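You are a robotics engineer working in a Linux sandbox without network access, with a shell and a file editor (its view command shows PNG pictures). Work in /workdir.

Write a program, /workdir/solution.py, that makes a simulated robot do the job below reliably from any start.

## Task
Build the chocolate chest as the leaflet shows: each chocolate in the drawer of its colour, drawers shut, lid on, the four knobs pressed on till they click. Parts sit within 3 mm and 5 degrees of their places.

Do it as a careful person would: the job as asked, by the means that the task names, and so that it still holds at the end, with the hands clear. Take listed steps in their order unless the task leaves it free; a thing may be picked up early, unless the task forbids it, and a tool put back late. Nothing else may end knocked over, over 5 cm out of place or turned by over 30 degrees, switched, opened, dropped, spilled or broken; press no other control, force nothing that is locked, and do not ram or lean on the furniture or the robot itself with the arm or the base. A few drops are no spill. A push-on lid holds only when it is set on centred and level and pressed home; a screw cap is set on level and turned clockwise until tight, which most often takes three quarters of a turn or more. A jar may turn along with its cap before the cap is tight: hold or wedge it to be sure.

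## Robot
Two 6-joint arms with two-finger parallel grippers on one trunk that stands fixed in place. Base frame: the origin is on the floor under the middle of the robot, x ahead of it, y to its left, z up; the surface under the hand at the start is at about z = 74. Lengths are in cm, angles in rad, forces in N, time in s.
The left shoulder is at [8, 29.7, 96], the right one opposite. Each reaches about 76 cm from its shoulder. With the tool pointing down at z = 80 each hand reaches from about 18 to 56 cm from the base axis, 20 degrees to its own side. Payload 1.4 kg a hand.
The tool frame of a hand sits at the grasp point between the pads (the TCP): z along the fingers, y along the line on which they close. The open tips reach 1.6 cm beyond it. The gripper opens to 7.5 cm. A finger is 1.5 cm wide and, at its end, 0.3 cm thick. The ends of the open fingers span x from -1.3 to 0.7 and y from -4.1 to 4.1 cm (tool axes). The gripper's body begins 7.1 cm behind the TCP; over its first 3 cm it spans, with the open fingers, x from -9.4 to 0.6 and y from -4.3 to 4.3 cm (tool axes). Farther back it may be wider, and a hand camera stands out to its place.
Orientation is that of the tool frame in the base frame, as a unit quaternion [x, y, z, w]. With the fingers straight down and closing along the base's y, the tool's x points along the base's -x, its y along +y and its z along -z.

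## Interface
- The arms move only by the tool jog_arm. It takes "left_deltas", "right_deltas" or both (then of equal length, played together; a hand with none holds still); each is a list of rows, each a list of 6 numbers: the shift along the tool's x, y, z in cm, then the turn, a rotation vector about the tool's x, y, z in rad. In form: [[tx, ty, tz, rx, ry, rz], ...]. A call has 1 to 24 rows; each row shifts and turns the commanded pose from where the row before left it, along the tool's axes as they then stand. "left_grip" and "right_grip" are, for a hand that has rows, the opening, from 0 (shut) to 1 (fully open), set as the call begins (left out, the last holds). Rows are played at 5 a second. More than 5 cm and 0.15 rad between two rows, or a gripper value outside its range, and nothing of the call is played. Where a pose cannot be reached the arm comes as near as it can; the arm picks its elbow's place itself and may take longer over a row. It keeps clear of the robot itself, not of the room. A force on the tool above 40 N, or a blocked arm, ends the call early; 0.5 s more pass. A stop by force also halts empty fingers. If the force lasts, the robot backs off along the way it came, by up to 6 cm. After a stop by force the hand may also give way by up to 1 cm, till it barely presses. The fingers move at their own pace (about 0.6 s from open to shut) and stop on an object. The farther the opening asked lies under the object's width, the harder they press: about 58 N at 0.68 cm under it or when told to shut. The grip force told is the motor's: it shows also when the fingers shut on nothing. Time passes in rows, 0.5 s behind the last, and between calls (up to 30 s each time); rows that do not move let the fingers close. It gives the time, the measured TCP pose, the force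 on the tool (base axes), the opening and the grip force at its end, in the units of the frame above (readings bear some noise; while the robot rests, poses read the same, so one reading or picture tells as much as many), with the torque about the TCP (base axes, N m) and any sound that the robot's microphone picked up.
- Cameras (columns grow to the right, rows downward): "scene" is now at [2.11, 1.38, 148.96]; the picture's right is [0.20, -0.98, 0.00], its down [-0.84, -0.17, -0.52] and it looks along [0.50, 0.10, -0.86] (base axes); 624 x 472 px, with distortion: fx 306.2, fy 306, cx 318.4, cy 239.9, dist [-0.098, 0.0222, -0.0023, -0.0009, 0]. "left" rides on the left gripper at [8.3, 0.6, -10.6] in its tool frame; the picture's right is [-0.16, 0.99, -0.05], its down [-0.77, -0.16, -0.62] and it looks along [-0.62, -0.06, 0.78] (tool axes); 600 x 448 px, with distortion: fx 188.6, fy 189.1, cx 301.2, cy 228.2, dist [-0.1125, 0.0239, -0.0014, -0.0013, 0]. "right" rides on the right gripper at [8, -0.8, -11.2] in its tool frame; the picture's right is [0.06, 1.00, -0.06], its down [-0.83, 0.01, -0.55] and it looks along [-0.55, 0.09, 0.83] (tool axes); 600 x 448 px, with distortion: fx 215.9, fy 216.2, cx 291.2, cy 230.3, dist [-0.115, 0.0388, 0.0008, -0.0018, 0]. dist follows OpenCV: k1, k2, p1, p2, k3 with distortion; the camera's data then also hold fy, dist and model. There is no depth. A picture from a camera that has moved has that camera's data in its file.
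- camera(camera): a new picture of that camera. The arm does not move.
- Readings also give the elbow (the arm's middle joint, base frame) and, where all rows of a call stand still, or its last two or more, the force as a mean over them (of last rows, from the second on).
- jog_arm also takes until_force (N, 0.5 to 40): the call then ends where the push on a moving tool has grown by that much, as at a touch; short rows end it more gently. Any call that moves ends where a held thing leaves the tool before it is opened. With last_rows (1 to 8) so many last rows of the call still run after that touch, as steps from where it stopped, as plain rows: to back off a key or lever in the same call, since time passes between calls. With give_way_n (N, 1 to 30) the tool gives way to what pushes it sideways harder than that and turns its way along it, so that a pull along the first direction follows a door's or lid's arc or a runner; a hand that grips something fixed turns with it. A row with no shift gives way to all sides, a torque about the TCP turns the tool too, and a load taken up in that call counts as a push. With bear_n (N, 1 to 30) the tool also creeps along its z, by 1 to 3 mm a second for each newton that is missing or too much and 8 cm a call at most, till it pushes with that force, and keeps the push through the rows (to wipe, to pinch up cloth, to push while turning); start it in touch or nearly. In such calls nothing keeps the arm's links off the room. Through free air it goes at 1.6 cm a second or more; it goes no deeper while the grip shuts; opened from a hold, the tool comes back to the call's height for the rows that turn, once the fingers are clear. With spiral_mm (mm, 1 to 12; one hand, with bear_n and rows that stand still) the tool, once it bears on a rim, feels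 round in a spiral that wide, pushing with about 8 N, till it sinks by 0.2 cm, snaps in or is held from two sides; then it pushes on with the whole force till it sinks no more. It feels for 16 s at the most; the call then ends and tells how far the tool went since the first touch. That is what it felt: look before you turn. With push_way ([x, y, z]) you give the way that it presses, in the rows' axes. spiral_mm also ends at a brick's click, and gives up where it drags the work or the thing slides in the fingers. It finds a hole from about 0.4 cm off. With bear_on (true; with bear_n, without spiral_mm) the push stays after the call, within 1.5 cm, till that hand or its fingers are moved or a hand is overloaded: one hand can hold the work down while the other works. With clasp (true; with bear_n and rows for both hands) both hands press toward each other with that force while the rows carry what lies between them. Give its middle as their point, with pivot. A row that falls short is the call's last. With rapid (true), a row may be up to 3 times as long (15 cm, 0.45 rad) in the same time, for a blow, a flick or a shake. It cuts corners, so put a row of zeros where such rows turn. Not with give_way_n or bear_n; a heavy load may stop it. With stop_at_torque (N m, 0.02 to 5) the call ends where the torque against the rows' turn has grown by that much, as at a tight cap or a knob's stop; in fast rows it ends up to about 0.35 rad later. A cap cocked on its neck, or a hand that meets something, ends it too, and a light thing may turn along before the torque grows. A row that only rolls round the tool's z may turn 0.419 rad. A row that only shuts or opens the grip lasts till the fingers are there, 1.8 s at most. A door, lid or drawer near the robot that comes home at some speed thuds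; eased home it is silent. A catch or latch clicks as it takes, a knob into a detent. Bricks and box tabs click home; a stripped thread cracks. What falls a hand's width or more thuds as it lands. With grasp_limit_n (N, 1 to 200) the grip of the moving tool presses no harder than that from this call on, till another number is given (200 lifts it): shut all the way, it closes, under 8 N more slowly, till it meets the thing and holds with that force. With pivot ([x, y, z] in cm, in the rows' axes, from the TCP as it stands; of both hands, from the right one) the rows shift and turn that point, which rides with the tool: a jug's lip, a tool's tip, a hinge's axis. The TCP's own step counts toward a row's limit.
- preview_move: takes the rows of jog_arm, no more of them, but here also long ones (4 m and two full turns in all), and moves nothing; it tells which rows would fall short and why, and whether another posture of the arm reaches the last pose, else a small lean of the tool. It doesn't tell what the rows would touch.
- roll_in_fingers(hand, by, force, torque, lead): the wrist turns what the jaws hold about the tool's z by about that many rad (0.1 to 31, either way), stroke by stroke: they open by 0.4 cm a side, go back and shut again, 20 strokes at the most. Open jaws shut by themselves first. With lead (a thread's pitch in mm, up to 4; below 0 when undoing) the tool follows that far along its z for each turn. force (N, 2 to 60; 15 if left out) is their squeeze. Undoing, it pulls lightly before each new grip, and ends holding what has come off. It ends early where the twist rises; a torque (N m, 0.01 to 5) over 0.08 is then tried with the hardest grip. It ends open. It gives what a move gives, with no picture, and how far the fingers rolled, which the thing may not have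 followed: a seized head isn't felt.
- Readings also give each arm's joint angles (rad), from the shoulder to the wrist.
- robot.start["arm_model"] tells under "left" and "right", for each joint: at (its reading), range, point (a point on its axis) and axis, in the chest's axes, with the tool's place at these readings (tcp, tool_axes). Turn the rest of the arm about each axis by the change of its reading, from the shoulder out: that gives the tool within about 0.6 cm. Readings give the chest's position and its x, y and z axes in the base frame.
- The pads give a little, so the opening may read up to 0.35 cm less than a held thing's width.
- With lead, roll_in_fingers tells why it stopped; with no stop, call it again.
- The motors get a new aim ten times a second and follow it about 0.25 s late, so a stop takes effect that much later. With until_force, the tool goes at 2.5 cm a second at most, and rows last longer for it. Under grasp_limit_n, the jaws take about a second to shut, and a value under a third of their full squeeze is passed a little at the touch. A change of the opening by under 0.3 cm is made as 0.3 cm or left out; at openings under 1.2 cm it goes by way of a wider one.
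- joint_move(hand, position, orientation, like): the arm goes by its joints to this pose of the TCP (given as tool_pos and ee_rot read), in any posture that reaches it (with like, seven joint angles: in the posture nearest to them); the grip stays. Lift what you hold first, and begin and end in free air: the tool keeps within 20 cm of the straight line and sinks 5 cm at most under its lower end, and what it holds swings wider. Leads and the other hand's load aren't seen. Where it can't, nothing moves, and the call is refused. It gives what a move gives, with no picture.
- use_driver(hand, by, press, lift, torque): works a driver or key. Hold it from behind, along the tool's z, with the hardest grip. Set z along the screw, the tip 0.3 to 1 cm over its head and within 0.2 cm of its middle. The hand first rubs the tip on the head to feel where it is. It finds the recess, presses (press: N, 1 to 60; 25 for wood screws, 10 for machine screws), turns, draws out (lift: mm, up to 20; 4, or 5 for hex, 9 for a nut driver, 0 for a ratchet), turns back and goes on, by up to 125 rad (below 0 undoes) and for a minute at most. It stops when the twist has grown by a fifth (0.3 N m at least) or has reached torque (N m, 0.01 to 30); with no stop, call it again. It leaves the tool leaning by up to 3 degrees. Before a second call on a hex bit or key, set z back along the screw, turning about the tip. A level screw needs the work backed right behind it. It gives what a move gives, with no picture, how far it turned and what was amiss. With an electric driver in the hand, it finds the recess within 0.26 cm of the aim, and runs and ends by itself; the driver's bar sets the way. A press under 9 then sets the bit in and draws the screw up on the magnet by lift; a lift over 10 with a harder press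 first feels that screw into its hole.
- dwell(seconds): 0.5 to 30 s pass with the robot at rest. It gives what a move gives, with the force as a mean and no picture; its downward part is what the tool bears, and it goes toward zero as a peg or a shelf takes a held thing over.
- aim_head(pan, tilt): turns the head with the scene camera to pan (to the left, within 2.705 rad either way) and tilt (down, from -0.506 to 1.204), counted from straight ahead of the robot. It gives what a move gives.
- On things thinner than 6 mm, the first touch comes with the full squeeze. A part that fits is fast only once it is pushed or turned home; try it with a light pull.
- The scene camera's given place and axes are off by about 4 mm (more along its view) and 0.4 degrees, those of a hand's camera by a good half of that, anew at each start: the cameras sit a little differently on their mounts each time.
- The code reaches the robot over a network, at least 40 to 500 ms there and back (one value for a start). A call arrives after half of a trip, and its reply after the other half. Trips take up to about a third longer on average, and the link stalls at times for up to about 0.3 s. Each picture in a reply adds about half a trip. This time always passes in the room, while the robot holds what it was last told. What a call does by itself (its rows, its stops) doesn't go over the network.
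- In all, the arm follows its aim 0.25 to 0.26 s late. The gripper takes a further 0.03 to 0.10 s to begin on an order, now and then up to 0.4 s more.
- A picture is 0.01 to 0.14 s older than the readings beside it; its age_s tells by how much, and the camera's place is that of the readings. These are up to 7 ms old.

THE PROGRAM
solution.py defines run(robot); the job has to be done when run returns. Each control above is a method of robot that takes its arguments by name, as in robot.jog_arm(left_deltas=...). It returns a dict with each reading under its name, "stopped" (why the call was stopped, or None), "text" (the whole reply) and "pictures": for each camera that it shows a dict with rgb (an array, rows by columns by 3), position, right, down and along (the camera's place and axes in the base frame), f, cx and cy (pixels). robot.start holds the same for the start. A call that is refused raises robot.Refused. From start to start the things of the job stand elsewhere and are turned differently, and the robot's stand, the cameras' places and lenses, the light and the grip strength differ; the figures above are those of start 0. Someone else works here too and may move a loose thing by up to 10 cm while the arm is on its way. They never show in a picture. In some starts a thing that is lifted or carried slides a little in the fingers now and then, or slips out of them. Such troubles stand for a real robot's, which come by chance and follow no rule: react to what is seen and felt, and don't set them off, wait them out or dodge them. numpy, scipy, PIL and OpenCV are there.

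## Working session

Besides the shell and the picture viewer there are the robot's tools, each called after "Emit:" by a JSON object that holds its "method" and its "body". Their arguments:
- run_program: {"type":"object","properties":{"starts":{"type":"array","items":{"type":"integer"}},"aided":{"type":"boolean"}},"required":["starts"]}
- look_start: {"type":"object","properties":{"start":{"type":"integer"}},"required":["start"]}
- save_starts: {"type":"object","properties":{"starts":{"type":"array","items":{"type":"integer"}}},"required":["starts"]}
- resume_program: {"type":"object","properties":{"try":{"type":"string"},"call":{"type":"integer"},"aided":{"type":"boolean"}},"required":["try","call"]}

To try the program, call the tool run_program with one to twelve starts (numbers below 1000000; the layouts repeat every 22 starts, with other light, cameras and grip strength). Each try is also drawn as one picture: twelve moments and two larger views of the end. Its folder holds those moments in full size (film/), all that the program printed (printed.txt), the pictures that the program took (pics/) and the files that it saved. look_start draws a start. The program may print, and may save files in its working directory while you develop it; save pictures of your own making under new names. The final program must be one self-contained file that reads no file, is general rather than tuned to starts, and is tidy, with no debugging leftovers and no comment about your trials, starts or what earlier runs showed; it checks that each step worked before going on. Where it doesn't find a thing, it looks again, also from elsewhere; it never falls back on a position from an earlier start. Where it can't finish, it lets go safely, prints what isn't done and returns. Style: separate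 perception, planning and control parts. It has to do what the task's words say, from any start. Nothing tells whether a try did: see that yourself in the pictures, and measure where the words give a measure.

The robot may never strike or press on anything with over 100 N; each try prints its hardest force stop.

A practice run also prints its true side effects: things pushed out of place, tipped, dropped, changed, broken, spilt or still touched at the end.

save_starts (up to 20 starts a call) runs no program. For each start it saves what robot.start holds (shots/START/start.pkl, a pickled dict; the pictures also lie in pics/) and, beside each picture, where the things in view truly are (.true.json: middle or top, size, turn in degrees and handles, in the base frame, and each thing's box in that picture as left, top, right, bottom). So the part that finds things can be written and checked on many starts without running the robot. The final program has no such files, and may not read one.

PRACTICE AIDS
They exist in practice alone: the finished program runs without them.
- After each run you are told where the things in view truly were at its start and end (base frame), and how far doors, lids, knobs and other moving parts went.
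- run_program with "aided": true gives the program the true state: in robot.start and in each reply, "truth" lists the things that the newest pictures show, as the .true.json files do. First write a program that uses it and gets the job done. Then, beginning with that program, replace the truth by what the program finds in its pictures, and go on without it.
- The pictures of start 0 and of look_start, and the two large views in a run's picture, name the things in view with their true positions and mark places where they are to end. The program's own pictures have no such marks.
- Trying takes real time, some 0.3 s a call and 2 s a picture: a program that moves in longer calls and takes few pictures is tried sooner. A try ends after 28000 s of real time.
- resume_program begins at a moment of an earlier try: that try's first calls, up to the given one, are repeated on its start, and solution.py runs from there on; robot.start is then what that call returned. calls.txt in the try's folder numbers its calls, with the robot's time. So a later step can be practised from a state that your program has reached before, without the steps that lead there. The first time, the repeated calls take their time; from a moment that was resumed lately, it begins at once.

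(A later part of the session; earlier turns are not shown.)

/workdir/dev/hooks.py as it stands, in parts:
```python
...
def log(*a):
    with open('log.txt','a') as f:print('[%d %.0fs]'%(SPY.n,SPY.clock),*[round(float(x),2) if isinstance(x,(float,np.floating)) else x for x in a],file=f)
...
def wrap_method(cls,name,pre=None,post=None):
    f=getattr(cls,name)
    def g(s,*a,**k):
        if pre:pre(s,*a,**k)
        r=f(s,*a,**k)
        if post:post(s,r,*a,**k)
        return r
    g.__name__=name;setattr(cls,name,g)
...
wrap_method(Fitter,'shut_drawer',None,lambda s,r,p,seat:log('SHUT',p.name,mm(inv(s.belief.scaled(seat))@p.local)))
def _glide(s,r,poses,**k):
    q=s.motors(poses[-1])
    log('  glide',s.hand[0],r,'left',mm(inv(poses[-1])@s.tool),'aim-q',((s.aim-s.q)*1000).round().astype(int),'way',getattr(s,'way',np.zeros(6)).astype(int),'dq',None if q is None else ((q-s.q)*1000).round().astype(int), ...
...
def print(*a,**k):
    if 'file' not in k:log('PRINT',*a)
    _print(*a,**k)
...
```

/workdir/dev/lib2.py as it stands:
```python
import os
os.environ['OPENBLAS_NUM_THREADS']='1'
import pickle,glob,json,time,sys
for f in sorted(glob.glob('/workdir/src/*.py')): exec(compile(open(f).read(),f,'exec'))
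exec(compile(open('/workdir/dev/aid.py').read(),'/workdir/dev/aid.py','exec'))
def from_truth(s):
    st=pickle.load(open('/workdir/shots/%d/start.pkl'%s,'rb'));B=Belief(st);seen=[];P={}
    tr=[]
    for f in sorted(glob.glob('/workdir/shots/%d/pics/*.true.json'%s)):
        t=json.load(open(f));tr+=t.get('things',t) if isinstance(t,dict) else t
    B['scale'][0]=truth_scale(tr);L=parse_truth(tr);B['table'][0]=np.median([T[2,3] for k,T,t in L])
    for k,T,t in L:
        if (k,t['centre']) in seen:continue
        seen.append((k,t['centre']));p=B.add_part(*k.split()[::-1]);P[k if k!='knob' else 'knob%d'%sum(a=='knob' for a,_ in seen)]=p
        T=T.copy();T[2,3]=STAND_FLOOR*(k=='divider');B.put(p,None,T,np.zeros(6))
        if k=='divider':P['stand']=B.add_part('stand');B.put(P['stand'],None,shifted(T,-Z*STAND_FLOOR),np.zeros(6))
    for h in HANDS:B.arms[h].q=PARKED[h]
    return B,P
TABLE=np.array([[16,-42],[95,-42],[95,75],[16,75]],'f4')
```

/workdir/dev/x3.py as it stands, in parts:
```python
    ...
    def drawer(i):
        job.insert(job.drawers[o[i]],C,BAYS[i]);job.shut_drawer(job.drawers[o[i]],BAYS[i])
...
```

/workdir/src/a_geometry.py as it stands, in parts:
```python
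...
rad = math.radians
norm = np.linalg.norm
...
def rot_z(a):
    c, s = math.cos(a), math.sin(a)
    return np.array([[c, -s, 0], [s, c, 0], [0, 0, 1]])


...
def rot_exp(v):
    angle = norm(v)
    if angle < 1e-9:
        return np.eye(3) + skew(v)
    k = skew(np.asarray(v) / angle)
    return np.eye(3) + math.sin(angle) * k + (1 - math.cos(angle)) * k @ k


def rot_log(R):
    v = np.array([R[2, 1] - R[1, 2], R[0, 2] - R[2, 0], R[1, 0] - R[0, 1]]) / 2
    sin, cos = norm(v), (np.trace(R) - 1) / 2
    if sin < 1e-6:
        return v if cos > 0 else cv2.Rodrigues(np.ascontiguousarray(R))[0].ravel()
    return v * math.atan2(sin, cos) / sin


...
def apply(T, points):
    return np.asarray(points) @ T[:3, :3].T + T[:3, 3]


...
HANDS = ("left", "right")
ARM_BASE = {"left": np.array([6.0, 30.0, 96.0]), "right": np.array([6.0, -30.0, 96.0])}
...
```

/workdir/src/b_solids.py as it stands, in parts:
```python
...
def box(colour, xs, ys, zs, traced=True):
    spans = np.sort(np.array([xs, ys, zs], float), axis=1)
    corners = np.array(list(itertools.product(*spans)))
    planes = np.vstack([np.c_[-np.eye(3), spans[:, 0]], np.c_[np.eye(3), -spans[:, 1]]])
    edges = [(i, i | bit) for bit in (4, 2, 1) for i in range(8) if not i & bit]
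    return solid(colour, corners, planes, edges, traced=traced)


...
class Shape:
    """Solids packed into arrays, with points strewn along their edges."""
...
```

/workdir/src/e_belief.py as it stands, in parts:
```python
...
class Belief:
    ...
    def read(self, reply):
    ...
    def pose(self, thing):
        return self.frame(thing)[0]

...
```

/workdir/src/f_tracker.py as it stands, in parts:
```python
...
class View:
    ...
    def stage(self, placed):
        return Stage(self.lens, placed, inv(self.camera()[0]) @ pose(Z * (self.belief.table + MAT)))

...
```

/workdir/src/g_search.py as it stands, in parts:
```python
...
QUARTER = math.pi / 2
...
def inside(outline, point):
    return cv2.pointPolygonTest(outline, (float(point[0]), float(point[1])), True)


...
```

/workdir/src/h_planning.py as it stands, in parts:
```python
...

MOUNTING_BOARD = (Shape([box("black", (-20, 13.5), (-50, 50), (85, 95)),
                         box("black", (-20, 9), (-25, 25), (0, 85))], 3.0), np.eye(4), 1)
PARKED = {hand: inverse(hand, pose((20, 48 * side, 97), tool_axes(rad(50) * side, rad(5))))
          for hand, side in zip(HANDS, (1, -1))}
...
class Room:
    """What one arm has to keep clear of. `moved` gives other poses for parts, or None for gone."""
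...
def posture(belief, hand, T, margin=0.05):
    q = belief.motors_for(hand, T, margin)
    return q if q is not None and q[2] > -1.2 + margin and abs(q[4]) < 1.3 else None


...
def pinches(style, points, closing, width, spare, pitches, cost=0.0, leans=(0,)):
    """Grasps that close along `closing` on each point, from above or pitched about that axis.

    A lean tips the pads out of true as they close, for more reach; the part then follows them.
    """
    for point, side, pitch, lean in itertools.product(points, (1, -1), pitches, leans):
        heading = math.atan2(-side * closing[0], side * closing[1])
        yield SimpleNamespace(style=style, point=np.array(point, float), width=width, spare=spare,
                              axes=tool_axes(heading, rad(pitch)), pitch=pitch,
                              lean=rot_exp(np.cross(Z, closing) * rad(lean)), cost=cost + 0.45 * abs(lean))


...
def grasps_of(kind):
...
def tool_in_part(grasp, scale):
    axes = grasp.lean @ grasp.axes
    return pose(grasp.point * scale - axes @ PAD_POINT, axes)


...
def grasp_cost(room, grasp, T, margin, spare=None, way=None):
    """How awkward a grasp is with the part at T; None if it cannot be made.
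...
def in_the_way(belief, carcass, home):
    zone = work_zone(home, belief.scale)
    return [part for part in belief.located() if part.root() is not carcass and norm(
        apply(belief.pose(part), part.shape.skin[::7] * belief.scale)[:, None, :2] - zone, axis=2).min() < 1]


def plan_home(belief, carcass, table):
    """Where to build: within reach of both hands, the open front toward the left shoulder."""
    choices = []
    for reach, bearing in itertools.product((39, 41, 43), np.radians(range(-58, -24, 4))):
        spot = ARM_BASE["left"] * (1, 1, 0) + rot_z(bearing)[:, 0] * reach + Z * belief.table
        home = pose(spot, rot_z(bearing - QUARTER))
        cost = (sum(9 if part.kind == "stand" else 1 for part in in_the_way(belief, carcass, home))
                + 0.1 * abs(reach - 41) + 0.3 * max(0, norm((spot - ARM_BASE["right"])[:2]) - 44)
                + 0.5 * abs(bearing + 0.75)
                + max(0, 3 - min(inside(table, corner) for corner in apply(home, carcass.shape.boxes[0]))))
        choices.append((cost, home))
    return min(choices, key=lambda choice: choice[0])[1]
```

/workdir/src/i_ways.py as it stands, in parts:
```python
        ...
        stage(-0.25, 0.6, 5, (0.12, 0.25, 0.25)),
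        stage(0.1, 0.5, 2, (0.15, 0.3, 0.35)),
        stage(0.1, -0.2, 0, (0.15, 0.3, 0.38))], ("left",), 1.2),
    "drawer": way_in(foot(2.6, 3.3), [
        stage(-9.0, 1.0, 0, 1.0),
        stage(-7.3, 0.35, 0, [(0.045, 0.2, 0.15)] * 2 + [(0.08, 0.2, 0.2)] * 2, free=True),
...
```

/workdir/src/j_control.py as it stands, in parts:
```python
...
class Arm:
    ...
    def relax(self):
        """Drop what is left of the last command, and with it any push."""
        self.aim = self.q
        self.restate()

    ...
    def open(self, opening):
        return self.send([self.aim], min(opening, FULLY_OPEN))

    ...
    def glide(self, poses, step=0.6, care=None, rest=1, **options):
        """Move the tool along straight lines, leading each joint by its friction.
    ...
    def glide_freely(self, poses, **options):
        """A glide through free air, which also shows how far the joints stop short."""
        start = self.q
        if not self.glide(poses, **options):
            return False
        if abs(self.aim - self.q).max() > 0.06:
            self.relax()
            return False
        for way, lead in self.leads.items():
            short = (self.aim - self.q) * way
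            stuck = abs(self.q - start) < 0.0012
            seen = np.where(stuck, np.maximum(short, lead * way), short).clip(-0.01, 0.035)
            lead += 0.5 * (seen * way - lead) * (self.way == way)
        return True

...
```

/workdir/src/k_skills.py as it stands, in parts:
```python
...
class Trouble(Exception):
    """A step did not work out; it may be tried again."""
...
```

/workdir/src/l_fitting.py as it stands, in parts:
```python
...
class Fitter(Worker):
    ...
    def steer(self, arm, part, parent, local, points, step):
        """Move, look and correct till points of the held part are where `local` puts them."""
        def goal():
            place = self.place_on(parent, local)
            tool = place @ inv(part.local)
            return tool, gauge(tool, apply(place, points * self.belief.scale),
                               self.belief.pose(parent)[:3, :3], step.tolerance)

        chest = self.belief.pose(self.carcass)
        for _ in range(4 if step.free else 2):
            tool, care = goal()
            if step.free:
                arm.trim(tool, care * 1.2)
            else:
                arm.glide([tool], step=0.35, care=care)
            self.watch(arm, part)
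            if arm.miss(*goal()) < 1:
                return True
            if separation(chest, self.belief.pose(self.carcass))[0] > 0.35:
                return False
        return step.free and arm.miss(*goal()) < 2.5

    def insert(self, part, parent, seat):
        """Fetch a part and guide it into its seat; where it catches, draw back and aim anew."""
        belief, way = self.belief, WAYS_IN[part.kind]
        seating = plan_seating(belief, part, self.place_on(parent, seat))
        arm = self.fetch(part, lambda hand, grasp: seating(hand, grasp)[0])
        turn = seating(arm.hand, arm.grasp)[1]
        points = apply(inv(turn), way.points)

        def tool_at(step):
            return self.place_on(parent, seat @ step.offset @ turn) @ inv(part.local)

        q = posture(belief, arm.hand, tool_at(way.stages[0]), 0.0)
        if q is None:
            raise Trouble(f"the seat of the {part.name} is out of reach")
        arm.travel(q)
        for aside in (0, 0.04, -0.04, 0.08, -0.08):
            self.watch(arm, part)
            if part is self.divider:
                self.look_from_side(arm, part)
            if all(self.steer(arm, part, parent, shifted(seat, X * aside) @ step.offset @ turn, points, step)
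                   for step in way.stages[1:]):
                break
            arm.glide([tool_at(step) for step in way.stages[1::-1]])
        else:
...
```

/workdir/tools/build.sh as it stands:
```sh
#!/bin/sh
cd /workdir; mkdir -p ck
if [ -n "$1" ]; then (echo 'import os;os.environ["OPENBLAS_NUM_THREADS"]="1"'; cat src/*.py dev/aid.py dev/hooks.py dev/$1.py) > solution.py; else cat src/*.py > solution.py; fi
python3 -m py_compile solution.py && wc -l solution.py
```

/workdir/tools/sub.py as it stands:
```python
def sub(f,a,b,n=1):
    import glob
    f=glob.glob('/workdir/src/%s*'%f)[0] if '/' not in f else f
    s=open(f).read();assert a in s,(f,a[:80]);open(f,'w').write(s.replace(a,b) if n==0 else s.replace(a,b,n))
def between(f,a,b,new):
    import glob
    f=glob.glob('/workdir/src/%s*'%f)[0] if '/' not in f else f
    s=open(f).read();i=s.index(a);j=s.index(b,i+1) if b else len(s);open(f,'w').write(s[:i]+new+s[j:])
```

View /workdir/start0/pics/000_scene.png

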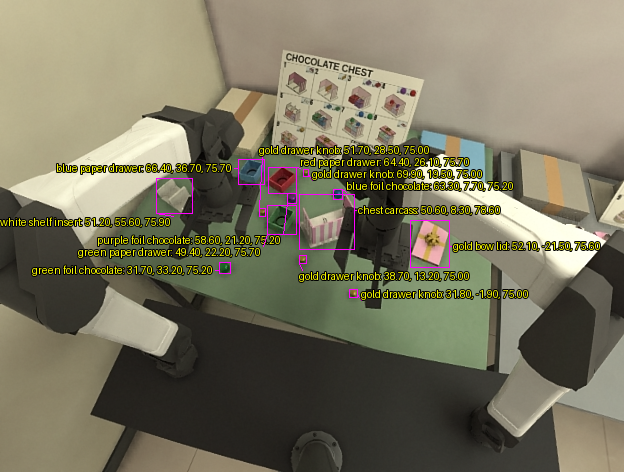

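```bash
cd /workdir && ls runs && ls runs/018_start0 && cat runs/018_start0/log.txt | cut -c1-230 | tail -90; cat shots/0/pics/000_scene.true.json | head -c 1500
```

```text
002_start0
004_start1
005_start1
006_start1
006_start13
006_start16
006_start4
008_start108
008_start143
008_start5
009_start121
009_start143
010_start0
011_start0
012_start0
013_start0
014_start0
015_start0
016_start0
017_start0
018_start0
019_start0
020_start0
calls.txt
film
film.png
log.txt
ov
pics
printed.txt
solution.py
[85 145s]   glide l True left [ 0.8  1.3 -0.1  0.  -0.3  0.2] aim-q [  0   4 -16  21   1   8] way [0 0 0 1 0 1] dq [ -1   8 -21  14  -4   2] q2 -0.80
[86 147s] gap 0.32 of 0.28 4.7 force [ 0.12 -0.02  0.37]
[87 149s]   glide l True left [11.3 -1.  10.7  1.   0.1 -0.6] aim-q [ -1 -38  -5  76  24  -1] way [ 0 -1  1  1  1  0] dq [  0 -20 -22  62   4  -3] q2 -0.72
[88 151s]   glide l True left [10.1 -2.5  9.   1.  -0.  -1.1] aim-q [ -1 -40  -8  60  26  -8] way [ 0 -1  0  1  1  0] dq [  1 -19 -16  54   2 -11] q2 -0.71
[89 151s] look l [ 0.2 -1.4  0.4  0.2  0.1 -0.1] 2 | divider unseen
[93 159s] look l [-0.6  0.6  1.  -0.2 -0.  -0.4] 5 | divider unseen | carcass 1 0.74 0.94 0.93 [ 0.2 -0.1  0.   0.   0.   0.2]
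[95 165s] look r [-0.7  2.3  0.6 -0.1 -0.1 -0.1] 6 | divider 1 0.93 0.94 0.97 [ -0.3   5.3 -22.2  12.    0.1  -0.2] | carcass 1 0.69 0.83 0.86 [ 0.   0.1  0.   0.   0.  -0.1]
[97 172s]   glide l True left [ 1.3  1.6  0.7  0.8  0.5 -0.7] aim-q [  0   7   4 -18  -6  -6] way [ 0  1  0 -1 -1  0] dq [-11  -6   4  -9  27  -2] q2 0.86
[98 173s]   glide l True left [ 2.6  0.7 -0.3  0.9  0.8 -0.9] aim-q [  2 -19  -1  -8  -9  -5] way [ 0 -1  0  0 -1  0] dq [ -9   0   2 -15  26  -5] q2 0.86
[99 174s]   glide l True left [ 2.   1.5 -0.   0.7  0.6 -0.2] aim-q [  0  -5   0 -22   6  -6] way [ 0  0  0 -1  1 -1] dq [ -9  -1   1 -10  21   7] q2 0.86
[100 175s]   glide l True left [ 2.2  1.1 -0.   0.9  0.6 -0.1] aim-q [  0  -5   0 -26  -7   0] way [ 0  0  0 -1 -1  0] dq [-9 -1  0 -9 27  7] q2 0.87
[101 175s] look l [-0.4  0.3 -0.  -0.1 -0.2 -0. ] 4 | divider unseen | carcass 1 0.91 0.96 0.98 [0.1 0.  0.  0.  0.  0.1]
[102 177s]   glide l True left [ 0.2  1.  -0.   0.8  0.1 -0.4] aim-q [  0  -4   0 -23   7   6] way [ 0  0  0 -1  1  1] dq [-8  1 -1 -1 21  0] q2 0.87
[103 177s] look l [-0.1 -0.3 -0.8  0.1 -0.   0. ] 4 | divider unseen | carcass 1 0.89 0.96 0.99 [ 0.  0.  0.  0.  0. -0.]
[103 177s] STEER divider [-0.3  4.1] True [-0. -1. -1.] [-0.5 -1.  -0.8] F [ 0.  0. -0.]
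[104 179s]   glide l True left [-2.9  0.5  0.6  1.   0.1 -0.3] aim-q [ -2  10   1 -14  -3   0] way [ 0  1  0 -1 -1  0] dq [-10  -1  11 -12  28   2] q2 0.87
[105 179s] look l [-0.3 -0.4  0.3  0.1  0.  -0. ] 4 | divider unseen | carcass 1 0.77 0.94 0.97 [1.  3.8 0.  0.  0.  1.4]
[105 179s] STEER divider [-0.3  2.9] True [ 0.8 -1.6  1.1] [-1.5 -1.5  1.2] F [-0.  1.  0.]
[106 181s]   glide l True left [-3.2  0.2  0.3  0.1  0.2  0.2] aim-q [ -6  11   1 -16  11  10] way [-1  1  0 -1  1  1] dq [  2   3  13 -20   2   3] q2 0.87
[107 181s] look l [-0.9  0.1 -0.3  0.   0.  -0.3] 3 | divider unseen | carcass 1 0.80 0.93 0.93 [1.5 3.1 0.  0.  0.  2. ]
[108 183s]   glide l True left [ 0.4 -0.6 -0.6 -0.   0.   0.1] aim-q [ -1  12  -1 -25   4   5] way [-1  1  0 -1  1  1] dq [ 6  1 -4  2 -4 -1] q2 0.87
[109 183s] look l [ 0.1  0.1 -0.   0.  -0.1  0. ] 4 | divider unseen | carcass 1 0.90 0.93 0.93 [-0.1  0.6  0.   0.   0.   0.1]
[109 183s] STEER divider [-0.25  0.6 ] True [ 0.7 -1.3  0.1] [ 0.6 -1.3  0.2] F [0. 0. 1.]
[110 184s]   glide l True left [ 3.7  2.  -2.2 -0.3  0.2 -0. ] aim-q [ -4  14   1 -17   8   0] way [ 0  1  1 -1  1  0] dq [  0   3 -17   8  -3   0] q2 0.92
[111 184s] look l [-1.1  0.  -0.1  0.  -0.2 -0.2] 4 | divider unseen | carcass 1 0.88 0.93 0.92 [-0.   0.2  0.   0.   0.   0.1]
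[112 186s]   glide l True left [ 2.7  0.4 -0.1  0.1 -0.5 -0.1] aim-q [  0   6   1 -26   1  -1] way [ 0  1  0 -1  0  0] dq [  2  -8 -17  33   1  -1] q2 0.92
[113 186s] look l [-0.2 -0.   0.1  0.   0.  -0. ] 4 | divider unseen | carcass 1 0.81 0.93 0.92 [0.1 2.8 0.  0.  0.  0.3]
[113 186s] STEER divider [0.1 0.5] False [-0.1 -4.1 -1.6] [-0.5 -4.1 -2.1] F [0. 1. 1.]
[114 191s]   glide l True left [ 0.8  1.3 -2.1 -0.1  0.1  0.2] aim-q [-4 -8 11  4  8  8] way [-1 -1  1  1  1  1] dq [  1  12  -7 -10  -2   3] q2 1.03
[115 191s] look l [-0.5  0.1 -0.6  0.1 -0.  -0.1] 6 | divider unseen | carcass 1 0.79 0.93 0.98 [-0.2  0.1  0.   0.   0.  -0.4]
[117 196s] look r [ 0.2  0.8  0.3 -0.   0.   0. ] 6 | divider 1 0.75 0.96 0.98 [ 0.1 -2.2  3.3 -1.2 -0.1 -0.1] | carcass 1 0.58 0.84 0.90 [-0.   0.3  0.   0.   0.  -0.4]
[119 204s]   glide l True left [ 0.2 -0.7  0.1 -0.1  0.4  0.1] aim-q [  9   9 -14  -4 -12 -10] way [ 1  1 -1  0 -1 -1] dq [  0  -2   8 -10  -4   0] q2 0.80
[120 205s]   glide l True left [-0.   0.   0.1 -0.1  0.2  1. ] aim-q [ 2 -3 -2 -1 -2 -4] way [ 0  0  0  0  0 -1] dq [ 1 -1  5 -6 -4 17] q2 0.80
[121 205s] look l [ 0.9  0.5  0.2 -0.1  0.  -0. ] 5 | divider unseen | carcass 1 0.78 0.97 0.99 [0.  0.1 0.  0.  0.  0.1]
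[122 206s]   glide l True left [-0.3 -0.2 -0.1 -0.1  0.3 -0.4] aim-q [ 1 -5  2 -8 -2  6] way [0 0 0 0 0 1] dq [-1  1  7 -9 -2 -9] q2 0.80
[123 206s] look l [-0.1  0.3  0.3 -0.1  0.1 -0.1] 4 | divider unseen | carcass 1 0.79 0.96 0.98 [0.  0.1 0.  0.  0.  0. ]
[123 206s] STEER divider [-0.3  4.1] True [-0.   0.3  0.6] [0.4 0.4 0.8] F [-0. -1.  0.]
[124 208s]   glide l True left [-3.  -0.1 -0.3 -0.1  0.2 -0.2] aim-q [ 1 14 -5 -9 -2 -7] way [ 0  1  0 -1  0 -1] dq [ -1   3  15 -18  -1  -3] q2 0.80
[125 208s] look l [-0.1 -0.4 -0.2  0.1 -0.1  0.1] 4 | divider unseen | carcass 1 0.95 0.96 0.96 [-0.   0.2  0.   0.   0.  -0. ]
[125 208s] STEER divider [-0.3  2.9] True [0.4 1.1 1.5] [0.5 1.2 1.8] F [-0.  0.  2.]
[126 211s]   glide l True left [ 1.8 -0.1 -0.7 -0.  -0.4  0.4] aim-q [ 0 10  1 -2  0 -6] way [ 0  1  1 -1  0 -1] dq [  0   0 -16  23  -1   6] q2 0.85
[127 211s] look l [-0.1 -0.3 -0.1  0.   0.1 -0.1] 4 | divider unseen | carcass 1 0.88 0.93 0.90 [ 0.1 -0.   0.   0.   0.   0.1]
[127 211s] STEER divider [-0.25  0.6 ] True [-0.1 -1.5 -0.9] [-0.3 -1.5 -1.3] F [0. 1. 0.]
[128 213s]   glide l True left [ 2.7 -0.1 -1.   0.2  0.1  0.1] aim-q [  1   9   7 -16  -1  -1] way [ 0  1  1 -1  0  0] dq [ -3   0 -11   8   5   2] q2 0.89
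[129 213s] look l [ 0.1 -0.1 -0.3  0.1 -0.  -0.1] 4 | divider unseen | carcass 1 0.87 0.93 0.91 [ 0.1 -0.   0.   0.   0.   0. ]
[129 213s] STEER divider [0.1 0.5] True [ 0.1 -2.9 -2.1] [-0.1 -2.9 -1.9] F [-0. -0.  1.]
[130 214s]   glide l True left [-0.3  0.1 -1.7  0.5 -0.6  0.3] aim-q [ 0 13  2 -2  1 -3] way [ 0  1  1 -1  0 -1] dq [ -6   4 -15  23  11   8] q2 0.93
[131 214s] look l [ 0.1 -0.  -0.   0.1  0.1 -0.1] 3 | divider unseen | carcass 1 0.83 0.93 0.91 [ 0. -0.  0.  0.  0.  0.]
[131 214s] STEER divider [ 0.1 -0.2] True [ 0.2 -0.7  1.8] [-0.3 -0.7  1.2] F [1. 1. 1.]
[133 217s]   glide l True left [ 2.9  0.3 -3.   0.3  0.4  0.1] aim-q [  0  -9   3  10 -10  -1] way [ 0 -1  1  1 -1  0] dq [ -4  10 -14  -5   8   3] q2 0.99
[134 217s] look l [ 0.6 -0.3 -0.8  0.2  0.   0.1] 4 | divider 1 0.91 0.79 0.88 [-0.3 -0.   0.2 -0.  -0.3 -0.3] | carcass 1 0.81 0.94 0.96 [ 0. -0.  0.  0.  0.  0.]
[134 217s] INSERTED divider [  0.3   0.    0.2   0.4  -0.1 179.7]
[135 219s] CHECKPOINT divider
[135 219s] PICK purple drawer left sides [ 0.  -2.5  1.7] 15 0 at [52. 43.] 68
[139 226s] look l [-0.6 -0.8  0.5  0.  -0.3 -0.3] 4 | purple drawer 1 0.96 0.99 1.00 [ 0.6 -1.   0.   0.   0.  -0.4]
[141 228s] look l [-1.5 -0.3  0.9  0.1 -0.4 -0.2] 4 | purple drawer 1 0.93 0.98 1.00 [ 0.3 -0.2  0.   0.   0.   0.1]
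[142 230s]   glide l True left [-4.   3.3 -2.3  0.6 -2.  -0.3] aim-q [-2 18 -5 -4 -7 -8] way [ 0  1  0 -1 -1 -1] dq [-11   7  -1  18  31   3] q2 -0.51
[143 231s]   glide l True left [ 2.8 -0.7  0.7  1.3 -1.1 -1. ] aim-q [-2  0  5  1 -9  4] way [ 0  0  1  0 -1  1] dq [-14  10 -27  19  33  -6] q2 -0.48
[144 232s]   glide l True left [ 1.1 -1.4  0.6  1.7 -1.6 -0.2] aim-q [  1  -1 -22   3  -4  -8] way [ 0  0 -1  0 -1 -1] dq [-14  11 -26  22  44   8] q2 -0.48
[145 233s]   glide l True left [ 0.7 -0.1  0.7  1.5 -1.6 -0.2] aim-q [  0  -5 -17  -2   8   0] way [ 0  0 -1  0  1  0] dq [-15   9 -20  20  39   9] q2 -0.49
[146 236s] gap 5.29 of 5.28 5.1 force [-0.45 -0.28 -0.22]
[147 237s]   glide l True left [-0.2 -0.1 -1.6 -0.   0.  -0. ] aim-q [  1 -16 -16   9   0  -1] way [ 0 -1 -1  1  0  0] dq [-1  3  3 -6 -2  0] q2 -0.53
[148 237s] look l [-1.3 -0.   0.9  0.1 -0.1 -0.2] 5 | purple drawer 1 0.96 0.98 1.00 [-0.5  0.4  0.2 -0.  -0.1  0.2]
[148 237s] SETDOWN purple drawer [44. 38.] 0
[150 241s] look l [ 1.6  0.2  2.  -0.3 -0.   0.5] 6 | purple drawer 1 0.92 0.98 1.00 [ 0.  -0.2 -0.2  0.  -0.   0. ]
[151 243s]   glide l True left [ 2.3 -0.1 -1.3 -1.2  1.1 -0.1] aim-q [-8  0  8 -8  5  8] way [-1  0  1 -1  1  1] dq [  3  18 -31  37 -17  -9] q2 0.14
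[152 244s]   glide l True left [ 1.  -2.   0.5 -1.   0.4 -0.3] aim-q [-2 -4  6 -9 -9 -2] way [ 0  0  1 -1 -1  0] dq [  0  17 -36  38  -4 -11] q2 0.15
[153 245s]   glide l True left [-0.7 -2.  -1.  -0.8 -0.1 -0.4] aim-q [ -1  -1 -15   3  -4   1] way [ 0  0 -1  1 -1  0] dq [ -1  18 -27  22   5 -10] q2 0.14
[154 246s]   glide l True left [ 1.  -2.5  2.1 -1.4  0.2 -0.3] aim-q [ 1  0 -6  4  3 -1] way [ 0  0  1 -1  1  0] dq [ -1  21 -48  52  -1 -11] q2 0.16
[155 247s]   glide l True left [-0.3 -0.4 -1.9 -0.1 -0.2  0.2] aim-q [ -2  21 -20   7  -5  -3] way [ 0  1 -1  1 -1 -1] dq [-3  7 -3 -3  4  6] q2 0.12
[157 250s]   glide l True left [-0.9  1.7 -2.4 -0.4  1.5  0.2] aim-q [  1 -11 -20  15   6   0] way [ 0 -1 -1  1  1  0] dq [ 11  10  -4   8 -25 -11] q2 0.08
[158 250s] look l [-0.1 -0.2  1.1 -0.3  0.1  0.3] 6 | purple drawer 1 0.96 0.98 1.00 [ 0.8 -1.   0.   0.   0.   0.1]
[158 250s] PICK purple drawer left sides [ 0.  -2.5  1.7] 42 0 at [44. 38.] 0
[163 260s] look l [-0.6  0.1 -2.7  0.3 -0.2 -0.4] 4 | purple drawer 1 0.83 0.97 1.00 [0.2 0.1 0.  0.  0.  0.2]
[167 265s] look l [ 0.2 -0.1 -2.1  0.1 -0.2 -0.1] 4 | purple drawer 1 0.83 0.95 1.00 [0.  0.1 0.  0.  0.  0. ]
[168 268s]   glide l True left [ 0.2  1.3  1.3 -0.3  0.5  0.2] aim-q [ 7 12 -2 -2 -1 -6] way [ 1  1  1 -1  0 -1] dq [-7  0 -4  2  8  6] q2 0.11
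[169 269s]   glide l True left [ 1.7  1.  -0.6 -0.  -0.  -0.3] aim-q [-4 -3 -7  1 10  4] way [-1  0  0  0  1  1] dq [  6   0  -3   0  -1 -12] q2 0.11
[170 270s]   glide l True left [ 0.2  0.3  0.2 -0.  -0.4 -0.8] aim-q [-2 -4 -7  3 10 11] way [0 0 0 0 1 1] dq [  4  -1  -2   0  -8 -20] q2 0.11
[171 272s] gap 5.25 of 5.28 9.4 force [ 0.41 -0.09 -0.12]
[172 274s]   glide l True left [-1.4  0.3 -1.4  0.5  0.1  0. ] aim-q [  1 -14  -8   3   1  -4] way [ 0 -1  0  1  0 -1] dq [  2  13 -12  11  -1   8] q2 0.11
[173 274s] look l [ 0.4  0.1 -2.3  0.  -0.3  0. ] 5 | purple drawer 1 0.83 0.95 1.00 [-0.1  1.7  0.7 -0.3  0.1  0. ]
[177 284s] look l [-0.1  0.2  0.2 -0.1  0.1 -0.1] 5 | purple drawer 1 0.85 0.97 1.00 [-0.1  1.7  1.6  3.7  0.   0. ] | carcass 1 0.81 0.93 0.83 [0. 0. 0. 0. 0. 0.]
[178 288s]   glide l True left [-63.   -8.  -31.9   0.5  -0.4  -0. ] aim-q [  10  170  187 -337   -1  -10] way [ 1  1  1 -1 -1 -1] dq [   2  157  186 -333    6   -2] q2 0.80
[180 288s] look l [-0.2  0.3 -0.1 -0.  -0.2 -0.1] 5 | purple drawer 1 0.96 0.98 1.00 [ 0.2 14.3  8.2 18.4 -0.1 -0. ] | carcass 1 0.70 0.95 0.78 [0. 0. 0. 0. 0. 0.]
[181 291s]   glide l True left [-14.4  -4.4  -6.2   0.9  -1.8  -0.8] aim-q [ 7 31  7 -1  4 -3] way [ 1  1 -1  1 -1  1] dq [ -1  17  25 -11   9 -12] q2 0.65
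[182 292s]   glide l True left [-13.1  -3.7  -5.9   0.7  -1.3  -0.6] aim-q [  2  38  23  -6  17 -17] way [ 0  1  1  0  1 -1] dq [  0  14  29 -17   6 -10] q2 0.65
[183 294s]   glide l True left [-12.2  -3.1  -5.3   0.6  -0.9  -0.5] aim-q [  0  43  32  -6  22 -20] way [ 0  1  1  0  1 -1] dq [ -2   9  32 -24   6  -8] q2 0.64
[184 295s]   glide l True left [-14.9  -3.4  -7.4   0.8  -2.3  -0.7] aim-q [  0  24  62 -33  25 -25] way [ 0  0  1 -1  1 -1] dq [-2 26 16  1  7 -8] q2 0.66
[186 296s] look l [0. 0. 0. 0. 0. 0.] 0 | purple drawer 0 0.47 0.69 0.97 [0. 0. 0. 0. 0. 0.] | carcass 0 0.63 0.39 0.41 [0. 0. 0. 0. 0. 0.]
[186 296s] PRINT the chest is not where it was
{"time_s": 0.0, "things": [{"name": "chest carcass", "centre": [50.6, 8.3, 78.6], "size": [15.0, 9.2, 9.0], "yaw": 124.0, "tilt": 0, "foot_top_z": [74.0, 83.1], "box": [299, 194, 354, 249]}, {"name": "gold divider", "centre": [64.2, 48.1, 76.4], "size": [0.3, 6.5, 3.5], "yaw": -6.0, "tilt": 0, "foot_top_z": [74.7, 78.1]}, {"name": "white shelf insert", "centre": [51.2, 55.6, 75.9], "size": [12.1, 6.4, 3.8], "yaw": -113.0, "tilt": 0, "foot_top_z": [74.0, 77.8], "box": [156, 178, 192, 213]}, {"name": "gold bow lid", "centre": [52.1, -21.5, 75.6], "size": [13.7, 8.0, 3.2], "yaw": 166.0, "tilt": 0, "foot_top_z": [74.0, 77.2], "box": [410, 220, 449, 267]}, {"name": "red paper drawer", "centre": [64.4, 26.1, 75.7], "size": [5.3, 3.3, 7.3], "yaw": -115.0, "tilt": 90, "foot_top_z": [74.0, 77.3], "box": [268, 167, 296, 193]}, {"name": "red foil chocolate", "centre": [63.4, -7.0, 75.2], "size": [2.8, 2.8, 2.3], "yaw": -81.0, "tilt": 0, "foot_top_z": [74.0, 76.3]}, {"name": "purple paper drawer", "centre": [51.9, 42.6, 75.7], "size": [5.3, 3.3, 7.3], "yaw": 68.0, "tilt": 90, "foot_top_z": [74.0, 77.3]}, {"name": "purple foil chocolate",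 "centre": [58.6, 21.2, 75.2], "size": [2.8, 2.8, 2.3], "yaw": -68.0, "tilt": 0, "foot_top_z": [74.0, 76.3], "box": [287, 193, 296, 203]}, {"name": "green paper drawer", "centre": [49.4, 22.2, 75.7], "size": [5.3, 3.3, 7.3], "yaw": -105.0, "tilt": 90, "foot_top_z": [74.0, 77.3], "box": [267, 205, 296, 234]}, {"name": "green foil chocolate", "centre": [31.
```

```bash
cd /workdir && cat > /tmp/e.py <<'E'
exec(open('/workdir/tools/sub.py').read())
between('h_','MOUNTING_BOARD =','PARKED =','''MOUNTING_BOARD = (Shape([box("black", (-20, 16.8), (-52, 52), (70, 84.8))] + [
    box("black", (-2, 12), (y - 6, y + 6), (84, 101)) for y in (-30, 30)], 3.0), np.eye(4), 1)
''')
between('h_','    for reach, bearing in itertools.product((39','    return min(choices, key=lambda choice: choice[0])[1]','''    for reach, bearing in itertools.product((45, 46.5, 48), np.radians(range(-48, -22, 3))):
        spot = ARM_BASE["left"] * (1, 1, 0) + rot_z(bearing)[:, 0] * reach + Z * belief.table
        home = pose(spot, rot_z(bearing - QUARTER))
        camera_x = apply(home, (3.1, -25, 0))[0]
        cost = (sum(9 if part.kind == "stand" else 1 for part in in_the_way(belief, carcass, home))
                + 0.1 * abs(reach - 45) + 0.3 * max(0, norm((spot - ARM_BASE["right"])[:2]) - 46)
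                + 2 * max(0, 20.5 - camera_x)
                + max(0, 3 - min(inside(table, corner) for corner in apply(home, carcass.shape.boxes[0]))))
        choices.append((cost, home))
''')
sub('i_','stage(-9.0, 1.0, 0, 1.0)','stage(-8.3, 1.0, 0, 1.0)')
sub('i_','stage(0.1, 0.5, 2, (0.15, 0.3, 0.35))','stage(0.1, 0.5, 2, (0.15, 0.45, 0.35))')
sub('j_','''            else:
                return False
        return True

    def travel''','''            else:
                return False
        return self.arrived()

    def arrived(self):
        """The robot holds back from its own body without a word; the readings tell."""
        there = abs(self.aim - self.q).max() < 0.06
        if not there:
            self.relax()
        return there

    def travel''')
sub('j_','''        if not self.glide(poses, **options):
            return False
        if abs(self.aim - self.q).max() > 0.06:
            self.relax()
            return False
''','''        if not (self.glide(poses, **options) and self.arrived()):
            return False
''')
sub('l_','''        if q is None:
            raise Trouble(f"the seat of the {part.name} is out of reach")
        arm.travel(q)
''','''        if q is None or not arm.travel(q):
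            raise Trouble(f"the seat of the {part.name} is out of reach")
''')
sub('l_','''        if q is None:
            raise Trouble(f"the {drawer.name} is out of reach")
        arm.travel(q)
''','''        if q is None or not arm.travel(q):
            raise Trouble(f"the {drawer.name} is out of reach")
''')
sub('/workdir/dev/hooks.py',"def _glide(","wrap_method(Arm,'relax',lambda s:log('RELAX',s.hand,((s.aim-s.q)*1000).round()))\ndef _glide(")
E
python3 /tmp/e.py; ls -t ck | head; cat > /tmp/t.py <<'E'
exec(open('/workdir/dev/lib2.py').read())
for s in range(22):
    B,P=from_truth(s)
    if 'carcass' not in P or 'divider' not in P: print(s,'missing');continue
    h=plan_home(B,P['carcass'],TABLE)
    d=P['divider'];R=Room(B,'left',{d:B.pose(d)},False)
    res=[]
    for hand in HANDS:
      R=Room(B,hand,{d:B.pose(d)},False)
      for g in grasps_of('divider'):
        c=grasp_cost(R,g,B.pose(d),0.05)
        if c is not None:res.append((round(c,1),hand[0],round(57.3*norm(rot_log(g.lean))),g.pitch,g.point[1],round(posture(B,hand,B.pose(d)@tool_in_part(g,B.scale))[2],2)))
    print(s,h[:2,3].round(1),[p.name for p in in_the_way(B,P['carcass'],h)],B.pose(d)[:2,3],[tuple(float(x) if not isinstance(x,str) else x for x in r) for r in sorted(res)[:2]])
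E
python3 /tmp/t.py
```

```text
218.7_32.06.pkl
164.7_43.87.pkl
130.3_36.72.pkl
0 [39.9 -3.9] ['knob'] [64.2 48.1] [(5.6, 'l', 8.0, 42.0, -2.3, -1.03), (5.7, 'l', 8.0, 42.0, -1.2, -1.08)]
1 [39.9 -3.9] ['knob', 'knob'] [56.3 41.4] [(0.1, 'l', 0.0, 30.0, -2.3, -0.62), (0.1, 'l', 0.0, 30.0, -1.2, -0.62)]
2 [41.7 -2.1] ['lid'] [45.5 61.9] [(0.1, 'l', 0.0, 20.0, -2.3, -0.43), (0.1, 'l', 0.0, 20.0, -1.2, -0.46)]
3 [41.7 -2.1] ['blue chocolate', 'knob'] [49.8 61. ] [(0.1, 'l', 0.0, 30.0, -2.3, -0.55), (0.1, 'l', 0.0, 30.0, -1.2, -0.58)]
4 [42.4  3.5] ['shelf', 'knob'] [64.8 43.4] [(3.6, 'l', 4.0, 42.0, -2.3, -1.03), (3.8, 'l', 4.0, 42.0, -1.2, -1.1)]
5 [43.6  2.7] ['blue chocolate', 'knob'] [58.6 48. ] [(0.2, 'l', 0.0, 42.0, -2.3, -0.68), (0.3, 'l', 0.0, 42.0, -1.2, -0.7)]
6 [41.7 -2.1] ['red drawer', 'purple chocolate', 'blue chocolate', 'knob'] [58.7 32.5] [(1.1, 'l', 0.0, 42.0, 2.3, -0.82), (1.4, 'l', 0.0, 30.0, 2.3, -0.88)]
7 [41.7 -2.1] ['knob'] [55.8 44.7] [(0.4, 'l', 0.0, 30.0, -1.2, -0.71), (0.4, 'l', 0.0, 30.0, 0.0, -0.71)]
8 [39.9 -3.9] ['green chocolate', 'blue chocolate', 'knob', 'knob'] [55.1 36.9] [(0.1, 'l', 0.0, 20.0, -2.3, -0.51), (0.1, 'l', 0.0, 20.0, -1.2, -0.51)]
9 [41.7 -2.1] ['lid'] [44.4 60.2] [(0.1, 'l', 0.0, 20.0, -2.3, -0.27), (0.1, 'l', 0.0, 20.0, -1.2, -0.29)]
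10 [43.6  2.7] ['purple chocolate'] [52.1 54.7] [(0.1, 'l', 0.0, 20.0, -2.3, -0.6), (0.1, 'l', 0.0, 20.0, -1.2, -0.64)]
11 [41.7 -2.1] ['blue chocolate', 'green chocolate'] [62.3 39.9] [(4.7, 'l', 8.0, 42.0, 1.2, -0.8), (4.7, 'l', 8.0, 42.0, 2.3, -0.81)]
12 [41.7 -2.1] ['knob'] [47.8 52.2] [(0.1, 'l', 0.0, 20.0, -2.3, -0.26), (0.1, 'l', 0.0, 20.0, -1.2, -0.27)]
13 [41.7 -2.1] ['knob'] [45.4 59.7] [(0.1, 'l', 0.0, 20.0, -2.3, -0.3), (0.1, 'l', 0.0, 20.0, -1.2, -0.33)]
14 [39.9 -3.9] ['green chocolate', 'purple chocolate', 'blue chocolate'] [44.8 54.7] [(0.1, 'l', 0.0, 20.0, -2.3, -0.12), (0.1, 'l', 0.0, 20.0, -1.2, -0.13)]
15 [42.1  0.7] ['knob'] [66.3 35.9] [(6.4, 'l', 11.0, 42.0, -2.3, -0.87), (6.5, 'l', 11.0, 42.0, -1.2, -0.89)]
16 [41.7 -2.1] ['blue chocolate', 'red drawer', 'red chocolate'] [57.9 37.5] [(0.9, 'l', 0.0, 42.0, 2.3, -0.79), (1.0, 'l', 0.0, 30.0, 2.3, -0.83)]
17 [41.7 -2.1] ['lid', 'green chocolate'] [53.8 59.6] [(0.1, 'l', 0.0, 42.0, -2.3, -0.64), (0.1, 'l', 0.0, 42.0, -1.2, -0.66)]
18 [39.9 -3.9] ['lid', 'purple chocolate', 'red chocolate'] [49.4 55.2] [(0.1, 'l', 0.0, 20.0, -2.3, -0.38), (0.1, 'l', 0.0, 20.0, -1.2, -0.41)]
19 [39.9 -3.9] ['red chocolate', 'knob', 'knob'] [55.4 47.4] [(0.6, 'l', 0.0, 42.0, 1.2, -0.73), (0.6, 'l', 0.0, 42.0, 2.3, -0.72)]
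20 [43.6  2.7] ['green chocolate'] [59.8 48.4] [(0.1, 'l', 0.0, 42.0, -2.3, -0.68), (0.2, 'l', 0.0, 42.0, -1.2, -0.7)]
21 [39.9 -3.9] [] [56.2 46.8] [(0.1, 'l', 0.0, 30.0, -2.3, -0.56), (0.1, 'l', 0.0, 30.0, -1.2, -0.58)]
```

```bash
cd /workdir && cat > /tmp/e.py <<'E'
exec(open('/workdir/tools/sub.py').read())
sub('h_','''lean=rot_exp(np.cross(Z, closing) * rad(lean)), cost=cost + 0.45 * abs(lean))''','''lean=rot_exp(np.cross(Z, closing) * rad(lean)),
                              cost=cost + 0.25 * abs(lean) + 0.03 * lean ** 2)''')
E
python3 /tmp/e.py; rm -rf runs/00* runs/01[1-7]* ck/*; tools/build.sh x3
```

```text
2381 solution.py
```

Emit:
{"method": "run_program", "body": {"starts": [21,2,7]}}

```text
start 21: the program ran to its end; ended at 289 s after 215 calls; force stops 0; side effects: none; picture: runs/021_start21/film.png
truly, at the start (base frame, cm): chest carcass middle [48.7, 11.6, 78.2], turned -117.0 degrees; gold divider middle [56.2, 46.8, 76.2], turned -4.0 degrees; white shelf insert middle [39.6, -20.1, 75.8], turned 7.0 degrees; gold bow lid middle [33.3, 41.7, 75.5], turned -116.0 degrees; green paper drawer middle [46.1, 27.3, 75.5], turned -108.0 degrees; green foil chocolate middle [40.6, 11.3, 75.1], turned 118.0 degrees; blue paper drawer middle [43.8, 34.8, 75.5], turned -79.0 degrees; blue foil chocolate middle [54.4, -15.7, 75.1], turned 165.0 degrees; purple paper drawer middle [62.6, 17.3, 75.5], turned -56.0 degrees; purple foil chocolate middle [37.5, 14.8, 75.1], turned 1.0 degrees; red paper drawer middle [35.6, 28.5, 75.5], turned -121.0 degrees; red foil chocolate middle [48.0, -12.1, 75.1], turned 115.0 degrees; gold drawer knob middle [61.4, 10.4, 74.9], turned -105.0 degrees; gold drawer knob middle [60.1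, -4.8, 74.9], turned 3.0 degrees; gold drawer knob middle [63.5, 5.3, 74.9], turned -6.0 degrees; gold drawer knob middle [51.5, -6.5, 74.9], turned 81.0 degrees
truly, at the end (base frame, cm): chest carcass middle [40.0, -4.0, 78.2], turned -135.0 degrees; gold divider middle [40.1, -4.1, 76.4], turned -135.0 degrees; white shelf insert middle [39.6, -20.1, 75.8], turned 7.0 degrees; gold bow lid middle [33.3, 41.7, 75.5], turned -116.0 degrees; green paper drawer middle [41.8, -1.7, 76.3], turned -134.0 degrees; green foil chocolate middle [40.6, 11.3, 75.1], turned 118.0 degrees; blue paper drawer middle [37.8, -5.9, 76.3], turned -135.0 degrees; blue foil chocolate middle [54.4, -15.7, 75.1], turned 165.0 degrees; purple paper drawer middle [62.6, 17.3, 75.5], turned -56.0 degrees; purple foil chocolate middle [37.5, 14.8, 75.1], turned 1.0 degrees; red paper drawer middle [35.6, 28.5, 75.5], turned -121.0 degrees; red foil chocolate middle [48.0, -12.1, 75.1], turned 115.0 degrees; gold drawer knob middle [61.4, 10.4, 74.9], turned -105.0 degrees; gold drawer knob middle [60.1, -4.8, 74.9], turned 3.0 degrees; gold drawer knob middle [63.5, 5.3, 74.9], turned -6.0 degrees; gold drawer knob middle [51.5, -6.5, 74.9], turned 81.0 degrees
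the hand does not get to the carcass
ck home 66
the hand does not get to the divider
ck divider 139
ck d1 179
ck d0 215
no way to grasp the blue chocolate
no way to grasp the blue chocolate
no way to grasp the blue chocolate
cpu 27 calls 215

start 2: the program ran to its end; ended at 142 s after 89 calls; force stops 0; side effects: chest divider is still touched; picture: runs/021_start2/film.png
truly, at the start (base frame, cm): chest carcass middle [49.2, 29.1, 77.5], turned -82.0 degrees; gold divider middle [45.5, 61.9, 75.5], turned 13.0 degrees; white shelf insert middle [20.1, 56.0, 75.1], turned 124.0 degrees; gold bow lid middle [40.7, 4.4, 74.8], turned -176.0 degrees; blue paper drawer middle [60.0, 43.4, 74.8], turned -105.0 degrees; blue foil chocolate middle [61.0, 27.8, 74.3], turned -60.0 degrees; green paper drawer middle [40.9, 38.6, 74.8], turned 116.0 degrees; green foil chocolate middle [53.7, -16.6, 74.3], turned 156.0 degrees; purple paper drawer middle [54.7, 51.8, 74.8], turned -101.0 degrees; purple foil chocolate middle [55.0, -1.6, 74.3], turned 27.0 degrees; red paper drawer middle [34.5, 46.2, 74.8], turned 58.0 degrees; red foil chocolate middle [57.3, 13.8, 74.3], turned 149.0 degrees; gold drawer knob middle [40.1, 31.7, 74.1], turned -40.0 degrees; gold drawer knob middle [62.0, -0.7, 74.1], turned 135.0 degrees; gold drawer knob middle [58.3, 33.5, 74.1], turned 172.0 degrees; gold drawer knob middle [54.3, -11.4, 74.1], turned 109.0 degrees
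truly, at the end (base frame, cm): chest carcass middle [42.2, -2.3, 78.2], turned -132.0 degrees; gold divider middle [42.0, -1.9, 79.4], turned -133.0 degrees; white shelf insert middle [20.1, 56.0, 75.1], turned 124.0 degrees; gold bow lid middle [39.7, -12.2, 74.8], turned -171.0 degrees; blue paper drawer middle [60.0, 43.4, 74.8], turned -105.0 degrees; green foil chocolate middle [53.7, -16.6, 74.3], turned 156.0 degrees; purple paper drawer middle [54.7, 51.8, 74.8], turned -101.0 degrees; red paper drawer middle [34.5, 46.2, 74.8], turned 58.0 degrees; red foil chocolate middle [57.3, 13.8, 74.3], turned 149.0 degrees; gold drawer knob middle [62.0, -0.7, 74.1], turned 135.0 degrees; gold drawer knob middle [54.3, -11.4, 74.1], turned 109.0 degrees; blue card pack middle [85.8, -3.4, 74.9], turned -73.0 degrees
the lid is not where it was
ck home 56
the hand does not get to the divider
the chest is not where it was
cpu 11 calls 89

start 7: the program ran to its end; ended at 396 s after 302 calls; force stops 0; side effects: green drawer is still touched; picture: runs/021_start7/film.png
truly, at the start (base frame, cm): chest carcass middle [52.0, 2.1, 77.9], turned -84.0 degrees; gold divider middle [55.8, 44.7, 75.8], turned 6.0 degrees; white shelf insert middle [39.9, 48.0, 75.3], turned -94.0 degrees; gold bow lid middle [52.5, -20.0, 75.0], turned 136.0 degrees; green paper drawer middle [46.7, 20.3, 75.1], turned -91.0 degrees; green foil chocolate middle [64.5, -17.7, 74.5], turned 70.0 degrees; purple paper drawer middle [50.3, 31.9, 75.1], turned -61.0 degrees; purple foil chocolate middle [67.0, 25.5, 74.5], turned -118.0 degrees; red paper drawer middle [37.2, 26.2, 75.1], turned -71.0 degrees; red foil chocolate middle [55.3, 27.6, 74.5],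 turned -19.0 degrees; blue paper drawer middle [57.6, 19.6, 75.1], turned -61.0 degrees; blue foil chocolate middle [72.0, -5.8, 74.5], turned -136.0 degrees; gold drawer knob middle [42.7, 0.0, 74.3], turned -146.0 degrees; gold drawer knob middle [63.2, 6.2, 74.3], turned 38.0 degrees; gold drawer knob middle [60.4, 10.6, 74.3], turned -90.0 degrees; gold drawer knob middle [45.9, 11.7, 74.3], turned -17.0 degrees
truly, at the end (base frame, cm): chest carcass middle [42.4, -3.0, 77.9], turned -134.0 degrees; gold divider middle [42.5, -3.1, 76.3], turned -134.0 degrees; gold bow lid middle [52.5, -20.0, 75.0], turned 136.0 degrees; green paper drawer middle [37.9, 5.8, 77.0], turned -132.0 degrees; green foil chocolate middle [64.5, -17.7, 74.5], turned 70.0 degrees; purple paper drawer middle [40.1, -5.1, 75.9], turned -134.0 degrees; purple foil chocolate middle [67.0, 25.5, 74.5], turned -118.0 degrees; red foil chocolate middle [55.3, 27.6, 74.5], turned -19.0 degrees; blue paper drawer middle [57.6, 19.6, 75.1], turned -61.0 degrees; blue foil chocolate middle [72.0, -5.8, 74.5], turned -136.0 degrees; gold drawer knob middle [34.3, 5.5, 74.3], turned -144.0 degrees; gold drawer knob middle [63.2, 6.2, 74.3], turned 38.0 degrees; gold drawer knob middle [60.4, 10.6, 74.3], turned -90.0 degrees; gold drawer knob middle [45.9, 11.7, 74.3], turned -17.0 degrees
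the knob is not where it was
ck home 63
the hand does not get to the divider
ck divider 147
ck d1 201
the green drawer does not go in
cpu 29 calls 302
```

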